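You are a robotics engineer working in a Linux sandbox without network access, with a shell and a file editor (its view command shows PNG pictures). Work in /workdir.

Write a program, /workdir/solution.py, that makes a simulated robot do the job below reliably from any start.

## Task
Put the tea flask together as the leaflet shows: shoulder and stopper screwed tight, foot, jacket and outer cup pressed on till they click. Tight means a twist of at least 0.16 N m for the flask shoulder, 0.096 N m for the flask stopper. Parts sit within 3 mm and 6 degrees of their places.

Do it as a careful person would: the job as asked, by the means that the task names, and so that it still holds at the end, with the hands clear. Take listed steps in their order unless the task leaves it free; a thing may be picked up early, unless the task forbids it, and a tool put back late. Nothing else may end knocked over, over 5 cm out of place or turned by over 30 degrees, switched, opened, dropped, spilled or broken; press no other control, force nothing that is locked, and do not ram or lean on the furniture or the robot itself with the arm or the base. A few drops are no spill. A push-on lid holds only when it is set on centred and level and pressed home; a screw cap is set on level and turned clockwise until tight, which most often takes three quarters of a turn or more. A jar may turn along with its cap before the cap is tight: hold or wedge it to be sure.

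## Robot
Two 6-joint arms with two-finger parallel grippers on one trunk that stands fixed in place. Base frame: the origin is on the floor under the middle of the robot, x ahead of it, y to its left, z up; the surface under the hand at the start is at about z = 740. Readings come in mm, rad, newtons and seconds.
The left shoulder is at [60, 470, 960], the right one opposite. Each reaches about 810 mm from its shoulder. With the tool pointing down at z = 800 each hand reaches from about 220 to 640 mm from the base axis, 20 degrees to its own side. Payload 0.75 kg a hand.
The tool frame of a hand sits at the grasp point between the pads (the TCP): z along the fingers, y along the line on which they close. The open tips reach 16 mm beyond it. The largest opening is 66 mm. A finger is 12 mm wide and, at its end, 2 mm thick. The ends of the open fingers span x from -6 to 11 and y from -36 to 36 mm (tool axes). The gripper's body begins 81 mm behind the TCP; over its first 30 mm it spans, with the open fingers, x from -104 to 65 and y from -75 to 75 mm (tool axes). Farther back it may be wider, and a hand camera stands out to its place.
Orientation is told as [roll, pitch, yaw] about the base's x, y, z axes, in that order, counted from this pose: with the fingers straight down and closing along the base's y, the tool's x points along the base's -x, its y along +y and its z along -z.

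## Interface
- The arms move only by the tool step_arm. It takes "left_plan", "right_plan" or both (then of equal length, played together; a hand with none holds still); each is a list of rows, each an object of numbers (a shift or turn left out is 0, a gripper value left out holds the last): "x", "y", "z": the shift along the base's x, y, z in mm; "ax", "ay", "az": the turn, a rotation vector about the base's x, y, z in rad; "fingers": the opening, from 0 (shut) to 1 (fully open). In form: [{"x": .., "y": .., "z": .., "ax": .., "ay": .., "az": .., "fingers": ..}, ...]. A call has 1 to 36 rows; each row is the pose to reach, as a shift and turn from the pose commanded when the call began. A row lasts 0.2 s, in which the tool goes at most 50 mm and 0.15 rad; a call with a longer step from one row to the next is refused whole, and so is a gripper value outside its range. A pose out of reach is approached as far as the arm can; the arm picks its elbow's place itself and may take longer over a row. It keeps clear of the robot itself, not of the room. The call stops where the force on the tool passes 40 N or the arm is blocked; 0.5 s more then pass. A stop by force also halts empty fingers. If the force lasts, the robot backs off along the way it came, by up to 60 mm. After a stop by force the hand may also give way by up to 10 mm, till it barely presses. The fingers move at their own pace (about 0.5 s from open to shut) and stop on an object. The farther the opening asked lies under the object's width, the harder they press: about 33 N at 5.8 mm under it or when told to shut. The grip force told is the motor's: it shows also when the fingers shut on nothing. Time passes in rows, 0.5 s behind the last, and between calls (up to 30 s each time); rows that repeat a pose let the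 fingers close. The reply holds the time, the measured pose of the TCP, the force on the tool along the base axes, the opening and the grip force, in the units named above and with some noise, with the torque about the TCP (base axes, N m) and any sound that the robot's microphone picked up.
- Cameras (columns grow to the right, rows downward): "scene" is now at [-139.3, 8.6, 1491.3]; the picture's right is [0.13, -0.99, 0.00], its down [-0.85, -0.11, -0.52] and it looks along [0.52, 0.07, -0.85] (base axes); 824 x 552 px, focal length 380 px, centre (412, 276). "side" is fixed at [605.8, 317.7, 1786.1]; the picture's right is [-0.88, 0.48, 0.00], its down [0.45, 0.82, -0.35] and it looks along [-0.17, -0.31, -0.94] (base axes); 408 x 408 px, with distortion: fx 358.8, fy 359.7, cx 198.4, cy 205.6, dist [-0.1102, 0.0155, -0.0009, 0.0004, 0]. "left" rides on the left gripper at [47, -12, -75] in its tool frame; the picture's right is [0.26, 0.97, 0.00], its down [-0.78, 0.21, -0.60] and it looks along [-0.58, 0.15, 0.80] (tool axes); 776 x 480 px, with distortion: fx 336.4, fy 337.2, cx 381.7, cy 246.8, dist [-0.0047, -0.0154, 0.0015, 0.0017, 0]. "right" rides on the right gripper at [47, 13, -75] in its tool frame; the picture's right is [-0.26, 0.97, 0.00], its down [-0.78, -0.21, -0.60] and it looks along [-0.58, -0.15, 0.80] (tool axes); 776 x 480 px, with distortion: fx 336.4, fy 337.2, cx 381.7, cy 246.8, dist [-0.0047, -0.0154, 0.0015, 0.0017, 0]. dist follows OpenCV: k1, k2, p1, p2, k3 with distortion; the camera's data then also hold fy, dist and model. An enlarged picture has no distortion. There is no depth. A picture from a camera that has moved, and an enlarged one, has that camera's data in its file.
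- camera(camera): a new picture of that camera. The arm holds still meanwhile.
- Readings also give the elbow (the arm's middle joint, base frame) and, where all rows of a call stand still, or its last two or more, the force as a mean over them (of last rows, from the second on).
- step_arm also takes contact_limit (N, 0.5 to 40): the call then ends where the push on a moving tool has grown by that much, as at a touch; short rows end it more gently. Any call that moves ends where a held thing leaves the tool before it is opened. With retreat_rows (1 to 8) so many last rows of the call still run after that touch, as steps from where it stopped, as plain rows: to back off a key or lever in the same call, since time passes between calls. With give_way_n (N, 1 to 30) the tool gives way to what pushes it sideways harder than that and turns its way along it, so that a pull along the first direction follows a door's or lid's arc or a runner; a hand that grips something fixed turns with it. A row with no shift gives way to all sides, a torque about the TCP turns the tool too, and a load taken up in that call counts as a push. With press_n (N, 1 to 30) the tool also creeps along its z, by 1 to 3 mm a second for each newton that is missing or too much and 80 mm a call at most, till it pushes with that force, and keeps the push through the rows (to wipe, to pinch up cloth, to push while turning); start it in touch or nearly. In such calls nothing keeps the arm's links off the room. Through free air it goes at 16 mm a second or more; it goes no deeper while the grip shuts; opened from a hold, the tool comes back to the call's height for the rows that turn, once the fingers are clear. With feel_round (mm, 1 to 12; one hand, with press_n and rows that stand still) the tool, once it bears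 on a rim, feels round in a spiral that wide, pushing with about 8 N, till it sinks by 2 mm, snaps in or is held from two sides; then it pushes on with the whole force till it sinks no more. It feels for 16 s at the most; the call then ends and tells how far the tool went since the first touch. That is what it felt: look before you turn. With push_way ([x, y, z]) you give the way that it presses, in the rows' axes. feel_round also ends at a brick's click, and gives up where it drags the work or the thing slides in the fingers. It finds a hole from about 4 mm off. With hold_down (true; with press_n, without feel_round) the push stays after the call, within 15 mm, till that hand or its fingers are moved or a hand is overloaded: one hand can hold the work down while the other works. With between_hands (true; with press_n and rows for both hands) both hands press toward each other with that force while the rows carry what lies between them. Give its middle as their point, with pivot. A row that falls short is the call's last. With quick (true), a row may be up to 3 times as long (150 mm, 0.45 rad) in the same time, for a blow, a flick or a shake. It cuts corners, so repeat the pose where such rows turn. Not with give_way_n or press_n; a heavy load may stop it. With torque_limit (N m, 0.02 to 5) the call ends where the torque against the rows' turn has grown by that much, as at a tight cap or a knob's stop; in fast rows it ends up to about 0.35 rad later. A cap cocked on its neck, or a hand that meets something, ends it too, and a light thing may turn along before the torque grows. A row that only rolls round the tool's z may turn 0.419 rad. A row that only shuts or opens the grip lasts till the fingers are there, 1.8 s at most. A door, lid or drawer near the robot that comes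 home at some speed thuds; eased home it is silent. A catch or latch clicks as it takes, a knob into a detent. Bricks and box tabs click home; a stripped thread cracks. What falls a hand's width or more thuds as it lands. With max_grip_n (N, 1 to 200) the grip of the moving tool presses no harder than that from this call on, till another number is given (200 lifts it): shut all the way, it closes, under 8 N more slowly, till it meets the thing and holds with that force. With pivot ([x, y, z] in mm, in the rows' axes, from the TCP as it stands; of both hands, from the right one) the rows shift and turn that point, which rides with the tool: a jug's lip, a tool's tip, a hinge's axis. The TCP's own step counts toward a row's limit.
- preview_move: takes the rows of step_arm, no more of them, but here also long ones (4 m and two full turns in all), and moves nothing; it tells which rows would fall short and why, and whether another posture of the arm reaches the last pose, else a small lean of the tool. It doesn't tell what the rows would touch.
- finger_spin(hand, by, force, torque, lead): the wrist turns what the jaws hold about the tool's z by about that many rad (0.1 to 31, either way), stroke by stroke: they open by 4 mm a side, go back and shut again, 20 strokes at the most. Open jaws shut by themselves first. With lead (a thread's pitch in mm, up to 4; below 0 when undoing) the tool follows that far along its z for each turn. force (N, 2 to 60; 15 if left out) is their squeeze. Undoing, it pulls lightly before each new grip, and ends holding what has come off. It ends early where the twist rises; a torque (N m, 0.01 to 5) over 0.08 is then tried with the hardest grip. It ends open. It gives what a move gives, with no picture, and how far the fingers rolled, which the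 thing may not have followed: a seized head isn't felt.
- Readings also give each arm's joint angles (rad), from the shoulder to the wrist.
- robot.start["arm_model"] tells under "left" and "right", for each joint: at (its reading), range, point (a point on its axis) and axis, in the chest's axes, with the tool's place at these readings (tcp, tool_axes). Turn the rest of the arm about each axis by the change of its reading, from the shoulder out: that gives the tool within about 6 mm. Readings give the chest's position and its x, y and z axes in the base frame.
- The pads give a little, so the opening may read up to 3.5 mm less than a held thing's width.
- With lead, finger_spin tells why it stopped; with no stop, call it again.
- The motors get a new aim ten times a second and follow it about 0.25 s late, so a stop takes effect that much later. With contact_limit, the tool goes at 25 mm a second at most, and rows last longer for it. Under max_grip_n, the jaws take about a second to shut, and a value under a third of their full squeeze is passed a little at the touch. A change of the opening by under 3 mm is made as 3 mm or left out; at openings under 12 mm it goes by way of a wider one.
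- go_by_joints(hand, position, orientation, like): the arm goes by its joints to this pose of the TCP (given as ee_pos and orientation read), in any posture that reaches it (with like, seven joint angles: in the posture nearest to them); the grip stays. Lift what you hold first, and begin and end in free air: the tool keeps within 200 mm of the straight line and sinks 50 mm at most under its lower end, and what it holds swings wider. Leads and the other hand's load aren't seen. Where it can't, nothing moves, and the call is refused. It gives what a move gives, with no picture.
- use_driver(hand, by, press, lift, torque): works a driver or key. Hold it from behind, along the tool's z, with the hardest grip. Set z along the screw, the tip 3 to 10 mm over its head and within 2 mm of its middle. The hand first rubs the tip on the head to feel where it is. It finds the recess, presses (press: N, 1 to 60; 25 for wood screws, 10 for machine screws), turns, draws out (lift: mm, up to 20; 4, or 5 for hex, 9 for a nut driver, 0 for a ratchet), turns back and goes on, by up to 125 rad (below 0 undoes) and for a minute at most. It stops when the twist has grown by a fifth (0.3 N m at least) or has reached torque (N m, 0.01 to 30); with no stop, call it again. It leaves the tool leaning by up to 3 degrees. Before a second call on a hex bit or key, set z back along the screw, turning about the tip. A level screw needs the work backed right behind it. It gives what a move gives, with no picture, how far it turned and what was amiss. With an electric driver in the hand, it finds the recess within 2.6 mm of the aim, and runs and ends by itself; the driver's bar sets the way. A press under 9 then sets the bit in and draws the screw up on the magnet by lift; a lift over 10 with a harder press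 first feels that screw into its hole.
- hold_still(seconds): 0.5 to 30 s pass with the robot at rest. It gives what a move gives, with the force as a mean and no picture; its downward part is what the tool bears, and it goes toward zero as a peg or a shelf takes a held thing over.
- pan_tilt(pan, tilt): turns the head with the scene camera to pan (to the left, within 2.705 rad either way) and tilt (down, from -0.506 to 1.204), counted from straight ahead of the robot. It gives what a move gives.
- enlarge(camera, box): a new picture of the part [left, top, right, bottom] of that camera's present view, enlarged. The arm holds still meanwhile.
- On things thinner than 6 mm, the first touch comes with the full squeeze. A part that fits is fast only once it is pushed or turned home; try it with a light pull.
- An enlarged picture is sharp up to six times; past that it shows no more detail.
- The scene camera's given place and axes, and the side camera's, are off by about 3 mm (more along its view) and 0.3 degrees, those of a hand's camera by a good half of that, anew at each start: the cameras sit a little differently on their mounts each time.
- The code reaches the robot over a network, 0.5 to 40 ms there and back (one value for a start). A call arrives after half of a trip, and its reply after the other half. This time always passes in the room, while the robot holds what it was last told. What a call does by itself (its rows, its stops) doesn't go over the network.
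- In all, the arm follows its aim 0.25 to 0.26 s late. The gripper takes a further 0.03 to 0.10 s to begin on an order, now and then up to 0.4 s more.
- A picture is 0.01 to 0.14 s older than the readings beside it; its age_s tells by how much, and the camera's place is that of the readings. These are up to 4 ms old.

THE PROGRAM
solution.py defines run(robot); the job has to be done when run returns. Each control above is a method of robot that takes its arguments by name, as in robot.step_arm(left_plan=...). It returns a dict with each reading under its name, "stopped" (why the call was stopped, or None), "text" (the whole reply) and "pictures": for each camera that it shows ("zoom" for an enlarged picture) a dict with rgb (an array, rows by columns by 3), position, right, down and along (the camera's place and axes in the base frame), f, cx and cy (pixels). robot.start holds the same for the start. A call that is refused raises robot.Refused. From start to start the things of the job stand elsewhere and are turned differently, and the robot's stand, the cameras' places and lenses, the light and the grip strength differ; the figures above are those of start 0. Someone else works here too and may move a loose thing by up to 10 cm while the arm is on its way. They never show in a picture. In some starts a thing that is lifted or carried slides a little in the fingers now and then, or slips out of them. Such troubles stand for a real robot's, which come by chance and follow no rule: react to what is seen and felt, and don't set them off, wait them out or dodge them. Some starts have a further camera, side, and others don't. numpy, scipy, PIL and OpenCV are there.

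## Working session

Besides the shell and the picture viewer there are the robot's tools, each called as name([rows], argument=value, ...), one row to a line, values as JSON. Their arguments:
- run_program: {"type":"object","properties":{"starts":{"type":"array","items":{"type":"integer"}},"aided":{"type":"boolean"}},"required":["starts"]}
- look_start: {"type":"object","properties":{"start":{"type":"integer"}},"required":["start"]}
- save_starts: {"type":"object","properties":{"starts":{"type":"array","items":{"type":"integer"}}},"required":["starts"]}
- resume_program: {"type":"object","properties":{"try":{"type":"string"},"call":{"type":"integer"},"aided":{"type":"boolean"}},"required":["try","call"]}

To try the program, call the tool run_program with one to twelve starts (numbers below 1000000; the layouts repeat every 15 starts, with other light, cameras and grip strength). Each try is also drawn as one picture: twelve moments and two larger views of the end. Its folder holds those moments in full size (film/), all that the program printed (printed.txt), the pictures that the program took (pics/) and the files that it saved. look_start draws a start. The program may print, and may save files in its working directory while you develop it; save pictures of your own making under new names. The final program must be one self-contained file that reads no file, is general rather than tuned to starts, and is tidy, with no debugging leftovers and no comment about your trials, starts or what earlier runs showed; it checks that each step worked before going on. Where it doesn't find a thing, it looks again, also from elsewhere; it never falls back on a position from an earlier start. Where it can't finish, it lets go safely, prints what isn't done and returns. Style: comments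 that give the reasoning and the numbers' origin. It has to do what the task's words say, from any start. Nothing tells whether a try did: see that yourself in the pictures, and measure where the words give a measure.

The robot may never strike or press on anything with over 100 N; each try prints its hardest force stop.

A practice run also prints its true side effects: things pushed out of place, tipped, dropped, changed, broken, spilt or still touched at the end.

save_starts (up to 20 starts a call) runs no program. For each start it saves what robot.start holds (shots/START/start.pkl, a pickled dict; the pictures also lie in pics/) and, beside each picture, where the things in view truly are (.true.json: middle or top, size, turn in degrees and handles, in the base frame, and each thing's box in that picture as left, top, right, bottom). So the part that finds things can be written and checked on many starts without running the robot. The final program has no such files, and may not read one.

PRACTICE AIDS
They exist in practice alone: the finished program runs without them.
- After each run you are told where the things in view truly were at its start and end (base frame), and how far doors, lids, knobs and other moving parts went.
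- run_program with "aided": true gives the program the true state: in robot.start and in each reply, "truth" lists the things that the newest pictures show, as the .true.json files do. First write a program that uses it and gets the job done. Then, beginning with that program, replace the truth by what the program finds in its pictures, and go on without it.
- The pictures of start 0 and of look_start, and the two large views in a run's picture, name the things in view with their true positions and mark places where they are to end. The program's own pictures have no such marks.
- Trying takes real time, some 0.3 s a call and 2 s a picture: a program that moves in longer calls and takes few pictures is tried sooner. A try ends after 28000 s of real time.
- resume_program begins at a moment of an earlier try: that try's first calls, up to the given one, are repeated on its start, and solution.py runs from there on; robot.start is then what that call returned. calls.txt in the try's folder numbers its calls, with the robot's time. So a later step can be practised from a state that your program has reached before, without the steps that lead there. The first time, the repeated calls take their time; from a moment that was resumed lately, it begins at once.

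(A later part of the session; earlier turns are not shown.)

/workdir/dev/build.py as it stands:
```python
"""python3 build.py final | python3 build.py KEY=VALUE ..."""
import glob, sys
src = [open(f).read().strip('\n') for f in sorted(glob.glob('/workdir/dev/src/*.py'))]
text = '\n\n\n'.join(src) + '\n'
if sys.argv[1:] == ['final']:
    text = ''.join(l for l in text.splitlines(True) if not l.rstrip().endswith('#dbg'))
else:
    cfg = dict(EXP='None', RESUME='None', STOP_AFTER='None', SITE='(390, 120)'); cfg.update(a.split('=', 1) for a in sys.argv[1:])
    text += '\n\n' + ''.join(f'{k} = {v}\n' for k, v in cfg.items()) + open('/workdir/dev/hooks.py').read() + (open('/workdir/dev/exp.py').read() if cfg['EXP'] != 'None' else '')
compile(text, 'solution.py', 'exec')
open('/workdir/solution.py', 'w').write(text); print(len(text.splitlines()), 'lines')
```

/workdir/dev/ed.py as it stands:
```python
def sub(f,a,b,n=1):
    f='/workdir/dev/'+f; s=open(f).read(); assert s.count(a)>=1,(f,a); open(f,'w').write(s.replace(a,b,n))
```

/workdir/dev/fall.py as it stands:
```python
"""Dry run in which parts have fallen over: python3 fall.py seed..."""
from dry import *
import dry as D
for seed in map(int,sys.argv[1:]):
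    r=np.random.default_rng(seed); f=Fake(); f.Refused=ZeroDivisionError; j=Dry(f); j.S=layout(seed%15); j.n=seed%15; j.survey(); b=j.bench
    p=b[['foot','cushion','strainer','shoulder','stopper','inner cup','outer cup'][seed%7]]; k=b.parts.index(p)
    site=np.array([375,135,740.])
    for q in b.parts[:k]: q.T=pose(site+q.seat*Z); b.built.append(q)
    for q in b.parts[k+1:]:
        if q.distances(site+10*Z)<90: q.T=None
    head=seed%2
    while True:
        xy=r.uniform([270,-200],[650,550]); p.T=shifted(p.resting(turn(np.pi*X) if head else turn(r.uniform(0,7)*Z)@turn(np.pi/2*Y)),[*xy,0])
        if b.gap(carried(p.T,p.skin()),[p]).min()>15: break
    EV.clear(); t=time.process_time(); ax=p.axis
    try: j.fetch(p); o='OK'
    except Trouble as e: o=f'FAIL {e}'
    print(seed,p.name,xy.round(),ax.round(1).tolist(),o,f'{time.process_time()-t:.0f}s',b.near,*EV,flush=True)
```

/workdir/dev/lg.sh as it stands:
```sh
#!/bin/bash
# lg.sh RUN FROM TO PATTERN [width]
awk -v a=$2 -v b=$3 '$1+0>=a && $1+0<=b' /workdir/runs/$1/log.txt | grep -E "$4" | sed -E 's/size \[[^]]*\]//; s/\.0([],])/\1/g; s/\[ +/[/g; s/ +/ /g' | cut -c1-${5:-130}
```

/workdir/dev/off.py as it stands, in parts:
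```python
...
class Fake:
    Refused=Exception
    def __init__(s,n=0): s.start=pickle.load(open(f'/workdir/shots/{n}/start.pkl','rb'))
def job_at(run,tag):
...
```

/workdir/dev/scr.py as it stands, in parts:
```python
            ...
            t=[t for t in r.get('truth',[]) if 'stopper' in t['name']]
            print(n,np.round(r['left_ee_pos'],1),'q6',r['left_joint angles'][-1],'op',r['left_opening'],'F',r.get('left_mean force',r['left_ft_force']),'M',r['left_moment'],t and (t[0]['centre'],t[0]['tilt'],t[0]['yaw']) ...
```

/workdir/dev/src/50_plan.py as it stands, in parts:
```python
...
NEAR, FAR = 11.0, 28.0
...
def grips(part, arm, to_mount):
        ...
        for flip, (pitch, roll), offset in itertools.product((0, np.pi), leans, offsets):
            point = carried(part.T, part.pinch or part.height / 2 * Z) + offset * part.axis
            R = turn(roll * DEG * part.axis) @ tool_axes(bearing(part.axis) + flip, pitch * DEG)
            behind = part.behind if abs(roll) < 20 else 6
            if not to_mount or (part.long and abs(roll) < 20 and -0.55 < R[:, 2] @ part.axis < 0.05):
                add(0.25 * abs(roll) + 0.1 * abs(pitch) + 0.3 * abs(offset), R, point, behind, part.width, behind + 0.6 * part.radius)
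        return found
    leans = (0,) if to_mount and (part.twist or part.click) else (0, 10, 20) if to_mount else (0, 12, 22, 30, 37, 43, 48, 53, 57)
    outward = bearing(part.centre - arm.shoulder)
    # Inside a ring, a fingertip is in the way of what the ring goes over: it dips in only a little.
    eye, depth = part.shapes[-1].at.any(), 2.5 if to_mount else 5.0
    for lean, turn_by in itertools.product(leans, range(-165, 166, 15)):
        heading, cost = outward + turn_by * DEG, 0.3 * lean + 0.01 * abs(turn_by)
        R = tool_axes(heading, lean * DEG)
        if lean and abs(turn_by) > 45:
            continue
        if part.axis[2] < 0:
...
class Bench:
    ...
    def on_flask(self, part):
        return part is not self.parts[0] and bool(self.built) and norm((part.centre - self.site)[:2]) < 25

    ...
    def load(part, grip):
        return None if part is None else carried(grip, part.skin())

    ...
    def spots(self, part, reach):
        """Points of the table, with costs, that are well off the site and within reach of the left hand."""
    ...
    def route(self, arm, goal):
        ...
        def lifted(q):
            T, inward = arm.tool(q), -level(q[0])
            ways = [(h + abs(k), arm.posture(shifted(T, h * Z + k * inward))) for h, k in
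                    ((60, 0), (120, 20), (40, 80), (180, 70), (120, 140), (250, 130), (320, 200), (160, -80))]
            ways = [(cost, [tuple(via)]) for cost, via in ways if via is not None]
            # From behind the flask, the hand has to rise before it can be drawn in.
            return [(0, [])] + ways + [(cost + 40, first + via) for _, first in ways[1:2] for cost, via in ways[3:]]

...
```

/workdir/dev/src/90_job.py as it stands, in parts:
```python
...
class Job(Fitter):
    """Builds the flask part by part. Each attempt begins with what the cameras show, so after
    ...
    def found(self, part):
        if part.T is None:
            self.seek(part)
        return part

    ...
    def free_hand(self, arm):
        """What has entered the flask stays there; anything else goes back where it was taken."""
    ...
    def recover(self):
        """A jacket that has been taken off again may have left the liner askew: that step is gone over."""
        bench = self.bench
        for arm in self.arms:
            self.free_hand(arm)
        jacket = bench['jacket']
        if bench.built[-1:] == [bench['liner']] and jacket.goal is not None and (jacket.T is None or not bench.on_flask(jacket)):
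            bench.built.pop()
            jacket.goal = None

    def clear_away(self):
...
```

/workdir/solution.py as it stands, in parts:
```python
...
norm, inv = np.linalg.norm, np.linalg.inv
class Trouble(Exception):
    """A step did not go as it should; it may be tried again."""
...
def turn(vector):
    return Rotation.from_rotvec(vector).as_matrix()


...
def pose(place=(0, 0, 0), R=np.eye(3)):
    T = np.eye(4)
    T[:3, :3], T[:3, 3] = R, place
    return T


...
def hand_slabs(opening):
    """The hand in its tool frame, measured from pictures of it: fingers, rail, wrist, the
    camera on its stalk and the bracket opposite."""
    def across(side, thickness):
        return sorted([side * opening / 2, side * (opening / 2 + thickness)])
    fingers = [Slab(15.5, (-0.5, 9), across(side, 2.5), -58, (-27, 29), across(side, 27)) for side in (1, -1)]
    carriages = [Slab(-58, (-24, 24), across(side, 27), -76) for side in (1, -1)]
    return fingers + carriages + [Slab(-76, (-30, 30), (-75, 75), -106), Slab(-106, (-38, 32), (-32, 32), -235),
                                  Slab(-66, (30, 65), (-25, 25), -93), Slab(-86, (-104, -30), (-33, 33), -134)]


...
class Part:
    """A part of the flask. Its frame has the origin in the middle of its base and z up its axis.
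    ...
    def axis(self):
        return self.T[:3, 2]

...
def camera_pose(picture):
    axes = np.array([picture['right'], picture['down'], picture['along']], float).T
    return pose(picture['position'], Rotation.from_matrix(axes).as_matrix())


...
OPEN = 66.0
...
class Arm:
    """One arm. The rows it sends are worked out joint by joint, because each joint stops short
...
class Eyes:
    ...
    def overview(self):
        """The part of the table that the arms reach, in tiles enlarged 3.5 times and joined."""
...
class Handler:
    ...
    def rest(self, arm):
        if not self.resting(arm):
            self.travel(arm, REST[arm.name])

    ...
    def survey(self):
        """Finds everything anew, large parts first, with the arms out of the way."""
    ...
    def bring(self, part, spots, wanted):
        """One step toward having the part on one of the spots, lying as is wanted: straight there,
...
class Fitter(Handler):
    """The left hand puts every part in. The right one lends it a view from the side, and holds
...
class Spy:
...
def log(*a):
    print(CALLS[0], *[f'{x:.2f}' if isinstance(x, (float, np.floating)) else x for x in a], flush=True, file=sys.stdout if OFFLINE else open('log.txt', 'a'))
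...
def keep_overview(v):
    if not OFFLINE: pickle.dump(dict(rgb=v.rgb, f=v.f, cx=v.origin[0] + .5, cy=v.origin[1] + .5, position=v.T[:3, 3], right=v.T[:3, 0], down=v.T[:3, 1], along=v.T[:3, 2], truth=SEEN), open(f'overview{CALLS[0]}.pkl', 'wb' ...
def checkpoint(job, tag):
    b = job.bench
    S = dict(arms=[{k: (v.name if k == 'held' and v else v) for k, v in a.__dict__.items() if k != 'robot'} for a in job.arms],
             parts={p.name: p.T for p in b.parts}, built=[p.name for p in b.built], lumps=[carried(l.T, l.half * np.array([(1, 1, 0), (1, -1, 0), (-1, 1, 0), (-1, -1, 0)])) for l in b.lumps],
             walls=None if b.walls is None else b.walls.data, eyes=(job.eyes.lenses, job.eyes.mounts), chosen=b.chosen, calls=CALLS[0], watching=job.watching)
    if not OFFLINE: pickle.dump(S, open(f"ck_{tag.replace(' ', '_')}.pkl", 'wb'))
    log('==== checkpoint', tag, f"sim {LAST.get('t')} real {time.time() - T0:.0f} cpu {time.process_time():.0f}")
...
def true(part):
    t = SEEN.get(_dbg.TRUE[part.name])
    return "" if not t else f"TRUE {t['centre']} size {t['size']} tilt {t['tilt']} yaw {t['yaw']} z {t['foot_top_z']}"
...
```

```bash
cd /workdir/dev && cat > e_.py <<'E'
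from ed import sub
sub('src/50_plan.py',"""            ways = [(cost, [tuple(via)]) for cost, via in ways if via is not None]
""","""            ways = [(cost, [tuple(via)]) for cost, via in [*ways, (560, q - 0.6 * np.eye(6)[1])] if via is not None]
""")
sub('src/90_job.py',"""        \"\"\"A jacket that has been taken off again may have left the liner askew: that step is gone over.\"\"\"
        bench = self.bench
        for arm in self.arms:
            self.free_hand(arm)
        jacket = bench['jacket']
        if bench.built[-1:] == [bench['liner']] and jacket.goal is not None and (jacket.T is None or not bench.on_flask(jacket)):
            bench.built.pop()
            jacket.goal = None
""","""        \"\"\"Frees the hands. Where the foot or the jacket has been taken off again, the step before
        is gone over: the boot may have been moved, or the liner left askew.\"\"\"
        bench = self.bench
        for arm in self.arms:
            self.free_hand(arm)
        part = bench.parts[len(bench.built)]
        if part.name in ('foot', 'jacket') and part.goal is not None and (part.long if part.T is None else not bench.on_flask(part)):
            bench.built.pop()
            part.goal = None
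""")
E
python3 e_.py; python3 fall.py 25; cat > exp.py <<'E'
_run = run
def which(robot):
    for n in range(15):
        s = pickle.load(open(f'/workdir/shots/{n}/start.pkl', 'rb'))
        if norm(np.subtract(s['left_ee_pos'], robot.start['left_ee_pos'])) < 0.6 and norm(np.subtract(s['pictures']['scene']['position'], robot.start['pictures']['scene']['position'])) < 0.3: return n
def inject(seed):
    r, send, todo = np.random.default_rng(seed), Arm.send, {'foot', 'cushion', 'strainer', 'shoulder', 'stopper', 'inner cup', 'outer cup'}
    offer = Fitter.offer
    def offer2(self, part):
        LAST['offer'] = part.name
        offer(self, part)
    def send2(self, orders, fingers=None, **k):
        if self.held and self.held.name in todo and LAST.get('offer') == self.held.name and len(orders) > 6:
            todo.remove(self.held.name)
            send(self, orders[:int(len(orders) * r.uniform(0.55, 0.95))])
            log('INJECT', self.held.name, self.held.centre, self.held.axis)
            part, self.held = self.held, None
            send(self, [self.order] * 4, OPEN)
            part.T, part.fallen = None, True
            raise Trouble('injected: the held thing left the tool')
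        send(self, orders, fingers, **k)
    Arm.send, Fitter.offer = send2, offer2
def flips(robot, names):
    job = Job(Spy(robot)); b = job.bench; job.survey(); b.chosen = np.array([300., -300, 740])
    def upright(p):
        for _ in range(6):
            try:
                job.found(p)
                if p.axis[2] > 0.7: return True
                job.bring(p, b.spots(p, 620), lambda: p.axis[2] > 0.7)
                if abs(p.axis[2]) < 0.7:
                    for a in job.arms: job.rest(a)
                    keep_overview(job.eyes.overview())
            except Trouble as t:
                log('TROUBLE', p.name, t); job.recover(); p.fallen = True; job.survey()
    done = []
    for name in names:
        real = b[name]; i = b.parts.index(real); h = real.height; F = pose(h * Z, turn(np.pi * X)); b.near, b.misses = NEAR, []
        twin = Part(name, [(r, h - z) for r, z in real.shapes[0].section[::-1]], pinch=((0, 0, h - 6), 4, real.base), squeeze=real.squeeze)
        twin.T, b.parts[i] = real.T @ F, twin
        ok = upright(twin); log('FLIPPED', name, ok, true(twin)); done.append((real, twin, i, F))
    for a in job.arms: job.rest(a)
    keep_overview(job.eyes.overview())
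    for real, twin, i, F in done:
        b.parts[i], real.T, real.fallen = real, None if twin.T is None else twin.T @ F, True
    checkpoint(job, 'flipped')
    for real, twin, i, F in done:
        b.near, b.misses = NEAR, []
        ok = upright(real); log('RIGHTED', real.name, ok, true(real))
def run(robot):
    n = which(robot)
    if n == 0: return flips(robot, ['inner cup', 'cushion', 'shoulder', 'strainer', 'outer cup'])
    if n == 3: return flips(robot, ['outer cup', 'foot', 'cushion', 'inner cup', 'stopper'])
    if n in (2, 8): inject(n)
    _run(robot)
E
python3 build.py EXP=1; cd /workdir && python3 -c "
import sys,pickle; sys.path.insert(0,'dev')
G={}; exec(open('solution.py').read(),G)
class R: pass
for n in (0,2,3,8):
    r=R(); r.start=pickle.load(open(f'shots/{n}/start.pkl','rb')); print(G['which'](r),end=' ')
import glob
for f in glob.glob('runs/02[78]*/start.pkl'):
    a=pickle.load(open(f,'rb')); n=int(f.split('start')[1][:-1]); b=pickle.load(open(f'shots/{n%15}/start.pkl','rb')); print(n,(G['np'].array(a['left_ee_pos'])-b['left_ee_pos']).round(1),end='')
"
```

```text
25 stopper [ 331.00 -200.00] [0.0, -0.0, -1.0] OK 23s 11.0 stopper:l53 stopper:l48
2352 lines
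0 2 3 8 23 [-3.30 28.60  9.70]10 [0.00 0.00 0.00]6 [0.00 0.00 0.00]29 [ 43.90  -9.70 -11.60]15 [-52.90 -44.90  37.00]13 [0.00 0.00 0.00]26 [117.60  50.70 -73.20]24 [-47.70 -50.60  22.60]12 [0.00 0.00 0.00]6 [0.00 0.00 0.00]18 [-41.20 -57.50  34.40]4 [0.00 0.00 0.00]8 [0.00 0.00 0.00]7 [0.00 0.00 0.00]9 [0.00 0.00 0.00]20 [ 93.60 105.90 -36.40]
```

run_program(starts=[2,8,0,3,40,42,30,35], aided=true)

```text
start 2: the program ran to its end; ended at 834 s after 391 calls; force stops 0; side effects: none; picture: runs/030_start2/film.png
truly, at the start (base frame, mm): flask boot middle [542.0, 17.0, 746.0], turned -87.0 degrees; liner cushion middle [691.0, 231.0, 752.0], turned -152.0 degrees; steel liner middle [507.0, 330.0, 764.0], turned 6.0 degrees; carry loop middle [538.0, -223.0, 748.0], turned -89.0 degrees; neck gasket middle [359.0, 5.0, 745.0], turned -47.0 degrees; tea strainer middle [542.0, -91.0, 767.0], turned -10.0 degrees; inner cup middle [264.0, 64.0, 764.0], turned -18.0 degrees; flask foot middle [475.0, 110.0, 755.0], turned 80.0 degrees; flask jacket middle [449.0, 218.0, 772.0], turned 158.0 degrees; flask shoulder middle [451.0, -136.0, 767.0], turned 6.0 degrees; flask stopper middle [607.0, 191.0, 753.0], turned -126.0 degrees; outer cup middle [503.0, 505.0, 766.0], turned 26.0 degrees; flask leaflet middle [765.0, -167.0, 873.0], turned -94.0 degrees
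truly, at the end (base frame, mm): flask boot middle [359.0, 163.0, 746.0], turned -91.0 degrees; liner cushion middle [453.0, 180.0, 759.0], turned -67.0 degrees; steel liner middle [507.0, 330.0, 764.0], turned 6.0 degrees; carry loop middle [538.0, -223.0, 748.0], turned -89.0 degrees; neck gasket middle [359.0, 5.0, 745.0], turned -47.0 degrees; tea strainer middle [542.0, -91.0, 767.0], turned -10.0 degrees; inner cup middle [264.0, 64.0, 764.0], turned -18.0 degrees; flask foot middle [359.0, 163.0, 759.0], turned 137.0 degrees; flask jacket middle [367.0, 575.0, 772.0], turned -178.0 degrees; flask shoulder middle [451.0, -136.0, 767.0], turned 6.0 degrees; flask stopper middle [607.0, 191.0, 753.0], turned -126.0 degrees; outer cup middle [503.0, 505.0, 766.0], turned 26.0 degrees
foot: the foot is not where it was
foot: injected: the held thing left the tool
cushion: injected: the held thing left the tool
cushion: the fingers missed the cushion
cushion: the cushion is not where it was
cushion: the cushion is not where it was
cushion: the cushion is not where it was
cushion: the cushion is not where it was
cushion: the cushion is not where it was
cushion: the cushion is not where it was
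Not put in: cushion, liner, jacket, loop, gasket, strainer, shoulder, stopper, inner cup, outer cup

start 8: the program ran to its end; ended at 1375 s after 716 calls; force stops 2, the hardest at 41 N; side effects: none; picture: runs/030_start8/film.png
truly, at the start (base frame, mm): flask boot middle [562.0, 227.0, 746.0], turned 114.0 degrees; liner cushion middle [513.0, 642.0, 752.0], turned -8.0 degrees; steel liner middle [477.0, 497.0, 764.0], turned -123.0 degrees; carry loop middle [499.0, -112.0, 748.0], turned -117.0 degrees; neck gasket middle [431.0, 285.0, 745.0], turned 0.0 degrees; tea strainer middle [426.0, 153.0, 767.0], turned -14.0 degrees; inner cup middle [364.0, 178.0, 764.0], turned -84.0 degrees; flask foot middle [693.0, 362.0, 755.0], turned 92.0 degrees; flask jacket middle [729.0, 545.0, 772.0], turned 120.0 degrees; flask shoulder middle [502.0, 28.0, 767.0], turned -90.0 degrees; flask stopper middle [481.0, 367.0, 753.0], turned -65.0 degrees; outer cup middle [570.0, 347.0, 766.0], turned -140.0 degrees; liner block middle [610.0, 440.0, 752.0], turned -90.0 degrees
truly, at the end (base frame, mm): flask boot middle [327.0, 89.0, 746.0], turned 86.0 degrees; liner cushion middle [327.0, 88.0, 772.0], turned 13.0 degrees; steel liner middle [327.0, 89.0, 855.0], turned 19.0 degrees; carry loop middle [313.0, 96.0, 890.0], turned 151.0 degrees; neck gasket middle [328.0, 89.0, 925.0], turned 61.0 degrees; tea strainer middle [248.0, 443.0, 755.0], turned 11.0 degrees; inner cup middle [315.0, 284.0, 764.0], turned -76.0 degrees; flask foot middle [327.0, 89.0, 759.0], turned -156.0 degrees; flask jacket middle [327.0, 89.0, 839.0], turned 89.0 degrees; flask shoulder middle [502.0, 28.0, 767.0], turned -90.0 degrees; flask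 stopper middle [481.0, 367.0, 753.0], turned -65.0 degrees; outer cup middle [570.0, 347.0, 766.0], turned -140.0 degrees
foot: injected: the held thing left the tool
foot: the fingers missed the foot
cushion: injected: the held thing left the tool
liner: the left arm did not get there: stopped in row 4 (left hand): the force on the tool passed its limit at 40 N (the readings are from after the stop); the commanded pose is now the measured one
gasket: the left arm did not get there: stopped in row 4 (left hand): the force on the tool passed its limit at 41 N (the readings are from after the stop); the commanded pose is now the measured one
strainer: injected: the held thing left the tool
strainer: the left arm did not get there: out of reach
strainer: the left arm did not get there: out of reach
strainer: the left arm did not get there: out of reach
strainer: the left arm did not get there: out of reach
strainer: the left arm did not get there: out of reach
strainer: the left arm did not get there: out of reach
strainer: the left arm did not get there: out of reach
the left arm did not get there: out of reach
Not put in: strainer, shoulder, stopper, inner cup, outer cup

start 0: the program crashed; ended at 383 s after 205 calls; force stops 0; side effects: none; picture: runs/030_start0/film.png
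truly, at the start (base frame, mm): flask boot middle [537.0, 70.0, 746.0], turned 22.0 degrees; liner cushion middle [631.0, 151.0, 752.0], turned -52.0 degrees; steel liner middle [375.0, 269.0, 764.0], turned -146.0 degrees; carry loop middle [457.0, -291.0, 748.0], turned 63.0 degrees; neck gasket middle [393.0, -18.0, 745.0], turned 147.0 degrees; tea strainer middle [522.0, -10.0, 767.0], turned -5.0 degrees; inner cup middle [449.0, -174.0, 764.0], turned 50.0 degrees; flask foot middle [537.0, 203.0, 755.0], turned -169.0 degrees; flask jacket middle [277.0, 268.0, 772.0], turned 101.0 degrees; flask shoulder middle [291.0, -50.0, 767.0], turned 9.0 degrees; flask stopper middle [609.0, -89.0, 753.0], turned -34.0 degrees; outer cup middle [377.0, 471.0, 766.0], turned -74.0 degrees; liner block middle [610.0, 290.0, 752.0], turned -90.0 degrees
truly, at the end (base frame, mm): flask boot middle [537.0, 70.0, 746.0], turned 22.0 degrees; liner cushion middle [453.0, 545.0, 752.0], turned -109.0 degrees; steel liner middle [375.0, 269.0, 764.0], turned -146.0 degrees; carry loop middle [457.0, -291.0, 748.0], turned 63.0 degrees; neck gasket middle [393.0, -18.0, 745.0], turned 147.0 degrees; tea strainer middle [522.0, -10.0, 767.0], turned -5.0 degrees; inner cup middle [280.0, 88.0, 763.0], turned 163.0 degrees; flask foot middle [478.0, 323.0, 755.0], turned -160.0 degrees; flask jacket middle [277.0, 268.0, 772.0], turned 101.0 degrees; flask shoulder middle [412.0, 93.0, 768.0], turned -160.0 degrees; flask stopper middle [609.0, -89.0, 753.0], turned -34.0 degrees; outer cup middle [377.0, 471.0, 766.0], turned -74.0 degrees
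Traceback (most recent call last):
  File "solution.py", line 2349, in run
    if n == 0: return flips(robot, ['inner cup', 'cushion', 'shoulder', 'strainer', 'outer cup'])
                      ~~~~~^^^^^^^^^^^^^^^^^^^^^^^^^^^^^^^^^^^^^^^^^^^^^^^^^^^^^^^^^^^^^^^^^^^^^^
  File "solution.py", line 2338, in flips
    ok = upright(twin); log('FLIPPED', name, ok, true(twin)); done.append((real, twin, i, F))
  File "solution.py", line 2328, in upright
    if abs(p.axis[2]) < 0.7:
           ^^^^^^
  File "solution.py", line 255, in axis
    return self.T[:3, 2]
           ~~~~~~^^^^^^^
TypeError: 'NoneType' object is not subscriptable

start 3: the program ran to its end; ended at 1790 s after 830 calls; force stops 0; side effects: none; picture: runs/030_start3/film.png
truly, at the start (base frame, mm): flask boot middle [654.0, 194.0, 746.0], turned -8.0 degrees; liner cushion middle [519.0, 210.0, 752.0], turned 143.0 degrees; steel liner middle [269.0, 313.0, 764.0], turned 56.0 degrees; carry loop middle [512.0, -187.0, 748.0], turned 172.0 degrees; neck gasket middle [621.0, 302.0, 745.0], turned -148.0 degrees; tea strainer middle [551.0, 16.0, 767.0], turned 65.0 degrees; inner cup middle [407.0, -106.0, 764.0], turned -96.0 degrees; flask foot middle [300.0, 509.0, 755.0], turned 32.0 degrees; flask jacket middle [352.0, 389.0, 772.0], turned 95.0 degrees; flask shoulder middle [344.0, 65.0, 767.0], turned 104.0 degrees; flask stopper middle [620.0, -29.0, 753.0], turned 54.0 degrees; outer cup middle [427.0, 263.0, 766.0], turned -92.0 degrees; liner block middle [610.0, 390.0, 752.0], turned -90.0 degrees
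truly, at the end (base frame, mm):

start 40: the program ran to its end; ended at 1991 s after 1082 calls; force stops 0; side effects: none; picture: runs/030_start40/film.png
truly, at the start (base frame, mm): flask boot middle [440.0, 186.0, 746.0], turned -119.0 degrees; liner cushion middle [516.0, 545.0, 752.0], turned -125.0 degrees; steel liner middle [464.0, 382.0, 764.0], turned -98.0 degrees; carry loop middle [634.0, 148.0, 748.0], turned 25.0 degrees; neck gasket middle [425.0, -106.0, 745.0], turned 76.0 degrees; tea strainer middle [555.0, 328.0, 767.0], turned 129.0 degrees; inner cup middle [463.0, -28.0, 764.0], turned -130.0 degrees; flask foot middle [402.0, 492.0, 755.0], turned -123.0 degrees; flask jacket middle [745.0, 434.0, 772.0], turned 89.0 degrees; flask shoulder middle [632.0, -189.0, 767.0], turned -47.0 degrees; flask stopper middle [605.0, -2.0, 753.0], turned -168.0 degrees; outer cup middle [397.0, 646.0, 766.0], turned 69.0 degrees; liner block middle [610.0, 440.0, 752.0], turned -90.0 degrees
truly, at the end (base frame, mm): flask boot middle [390.0, 142.0, 746.0], turned -125.0 degrees; liner cushion middle [390.0, 142.0, 772.0], turned -95.0 degrees; steel liner middle [390.0, 143.0, 855.0], turned 137.0 degrees; carry loop middle [400.0, 153.0, 890.0], turned 43.0 degrees; neck gasket middle [389.0, 143.0, 925.0], turned -171.0 degrees; tea strainer middle [390.0, 143.0, 922.0], turned -173.0 degrees; inner cup middle [390.0, 142.0, 958.0], turned -67.0 degrees; flask foot middle [390.0, 142.0, 759.0], turned -94.0 degrees; flask jacket middle [390.0, 142.0, 839.0], turned 122.0 degrees; flask shoulder middle [390.0, 142.0, 933.0], turned -109.0 degrees; flask stopper middle [390.0, 142.0, 964.0], turned -154.0 degrees; outer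 cup middle [390.0, 142.0, 961.0], turned 79.0 degrees; liner block middle [610.0, 440.0, 752.0], turned -90.0 degrees
shoulder: the left arm did not get there: out of reach
The flask is together.

start 42: the program ran to its end; ended at 1793 s after 1014 calls; force stops 1, the hardest at 40 N; side effects: none; picture: runs/030_start42/film.png
truly, at the start (base frame, mm): flask boot middle [607.0, 221.0, 746.0], turned -88.0 degrees; liner cushion middle [380.0, 414.0, 752.0], turned 147.0 degrees; steel liner middle [547.0, 209.0, 763.0], turned -11.0 degrees; carry loop middle [517.0, -235.0, 748.0], turned 7.0 degrees; neck gasket middle [560.0, 95.0, 745.0], turned 36.0 degrees; tea strainer middle [338.0, 145.0, 767.0], turned 39.0 degrees; inner cup middle [446.0, -48.0, 764.0], turned -172.0 degrees; flask foot middle [479.0, 437.0, 755.0], turned 132.0 degrees; flask jacket middle [461.0, 294.0, 772.0], turned 178.0 degrees; flask shoulder middle [403.0, -173.0, 767.0], turned -26.0 degrees; flask stopper middle [599.0, -152.0, 753.0], turned -94.0 degrees; outer cup middle [650.0, 457.0, 766.0], turned -93.0 degrees
truly, at the end (base frame, mm): flask boot middle [377.0, 139.0, 746.0], turned -88.0 degrees; liner cushion middle [377.0, 139.0, 772.0], turned -151.0 degrees; steel liner middle [377.0, 140.0, 855.0], turned 92.0 degrees; carry loop middle [388.0, 149.0, 890.0], turned 42.0 degrees; neck gasket middle [376.0, 140.0, 925.0], turned 107.0 degrees; tea strainer middle [377.0, 140.0, 922.0], turned 120.0 degrees; inner cup middle [377.0, 139.0, 958.0], turned -97.0 degrees; flask foot middle [377.0, 139.0, 759.0], turned -103.0 degrees; flask jacket middle [377.0, 139.0, 839.0], turned 101.0 degrees; flask shoulder middle [377.0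, 139.0, 933.0], turned -103.0 degrees; flask stopper middle [377.0, 139.0, 964.0], turned -141.0 degrees; outer cup middle [377.0, 139.0, 961.0], turned 162.0 degrees
boot: the left arm did not get there: stopped in row 7 (left hand): the held thing left the tool; the commanded pose is now the measured one
gasket: the left arm did not get there: stopped in row 5 (left hand): the force on the tool passed its limit at 40 N (the readings are from after the stop); the commanded pose is now the measured one
The flask is together.

start 30: the program ran to its end; ended at 1940 s after 1081 calls; force stops 0; side effects: none; picture: runs/030_start30/film.png
truly, at the start (base frame, mm): flask boot middle [537.0, 70.0, 746.0], turned 22.0 degrees; liner cushion middle [631.0, 151.0, 752.0], turned -52.0 degrees; steel liner middle [375.0, 269.0, 764.0], turned -146.0 degrees; carry loop middle [457.0, -291.0, 748.0], turned 63.0 degrees; neck gasket middle [393.0, -18.0, 745.0], turned 147.0 degrees; tea strainer middle [522.0, -10.0, 767.0], turned -5.0 degrees; inner cup middle [449.0, -174.0, 764.0], turned 50.0 degrees; flask foot middle [537.0, 203.0, 755.0], turned -169.0 degrees; flask jacket middle [277.0, 268.0, 772.0], turned 101.0 degrees; flask shoulder middle [291.0, -50.0, 767.0], turned 9.0 degrees; flask stopper middle [609.0, -89.0, 753.0], turned -34.0 degrees; outer cup middle [377.0, 471.0, 766.0], turned -74.0 degrees
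truly, at the end (base frame, mm): flask boot middle [334.0, 86.0, 746.0], turned -33.0 degrees; liner cushion middle [334.0, 86.0, 772.0], turned 18.0 degrees; steel liner middle [334.0, 87.0, 855.0], turned -33.0 degrees; carry loop middle [348.0, 93.0, 890.0], turned 28.0 degrees; neck gasket middle [333.0, 87.0, 925.0], turned -94.0 degrees; tea strainer middle [334.0, 87.0, 922.0], turned 114.0 degrees; inner cup middle [335.0, 87.0, 958.0], turned 155.0 degrees; flask foot middle [334.0, 86.0, 759.0], turned -93.0 degrees; flask jacket middle [334.0, 86.0, 839.0], turned 105.0 degrees; flask shoulder middle [334.0, 86.0, 933.0], turned -65.0 degrees; flask stopper middle [334.0, 86.0, 964.0], turned -63.0 degrees; outer cup middle [334.0, 86.0, 961.0], turned -29.0 degrees
cushion: the cushion is not where it was
liner: the left arm did not get there: out of reach
The flask is together.

start 35: the program ran to its end; ended at 1753 s after 982 calls; force stops 0; side effects: none; picture: runs/030_start35/film.png
truly, at the start (base frame, mm): flask boot middle [657.0, 200.0, 746.0], turned 126.0 degrees; liner cushion middle [458.0, 180.0, 752.0], turned -11.0 degrees; steel liner middle [603.0, 309.0, 764.0], turned -95.0 degrees; carry loop middle [562.0, 64.0, 748.0], turned 62.0 degrees; neck gasket middle [539.0, -143.0, 745.0], turned -57.0 degrees; tea strainer middle [566.0, 181.0, 767.0], turned -178.0 degrees; inner cup middle [424.0, -81.0, 764.0], turned -59.0 degrees; flask foot middle [384.0, 354.0, 755.0], turned 3.0 degrees; flask jacket middle [389.0, 643.0, 772.0], turned 140.0 degrees; flask shoulder middle [389.0, 94.0, 767.0], turned 142.0 degrees; flask stopper middle [675.0, 69.0, 753.0], turned 153.0 degrees; outer cup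 middle [297.0, 507.0, 766.0], turned 18.0 degrees; liner block middle [610.0, 390.0, 752.0], turned -90.0 degrees
truly, at the end (base frame, mm): flask boot middle [348.0, 118.0, 746.0], turned 104.0 degrees; steel liner middle [349.0, 118.0, 855.0], turned 29.0 degrees; carry loop middle [361.0, 126.0, 890.0], turned 33.0 degrees; neck gasket middle [348.0, 118.0, 925.0], turned -23.0 degrees; tea strainer middle [349.0, 118.0, 922.0], turned -108.0 degrees; inner cup middle [349.0, 118.0, 958.0], turned 31.0 degrees; flask foot middle [348.0, 118.0, 759.0], turned 65.0 degrees; flask jacket middle [348.0, 118.0, 839.0], turned 106.0 degrees; flask shoulder middle [348.0, 118.0, 933.0], turned 52.0 degrees; flask stopper middle [348.0, 118.0, 964.0], turned 47.0 degrees; outer cup middle [348.0, 118.0, 961.0], turned 49.0 degrees
The flask is together.
```

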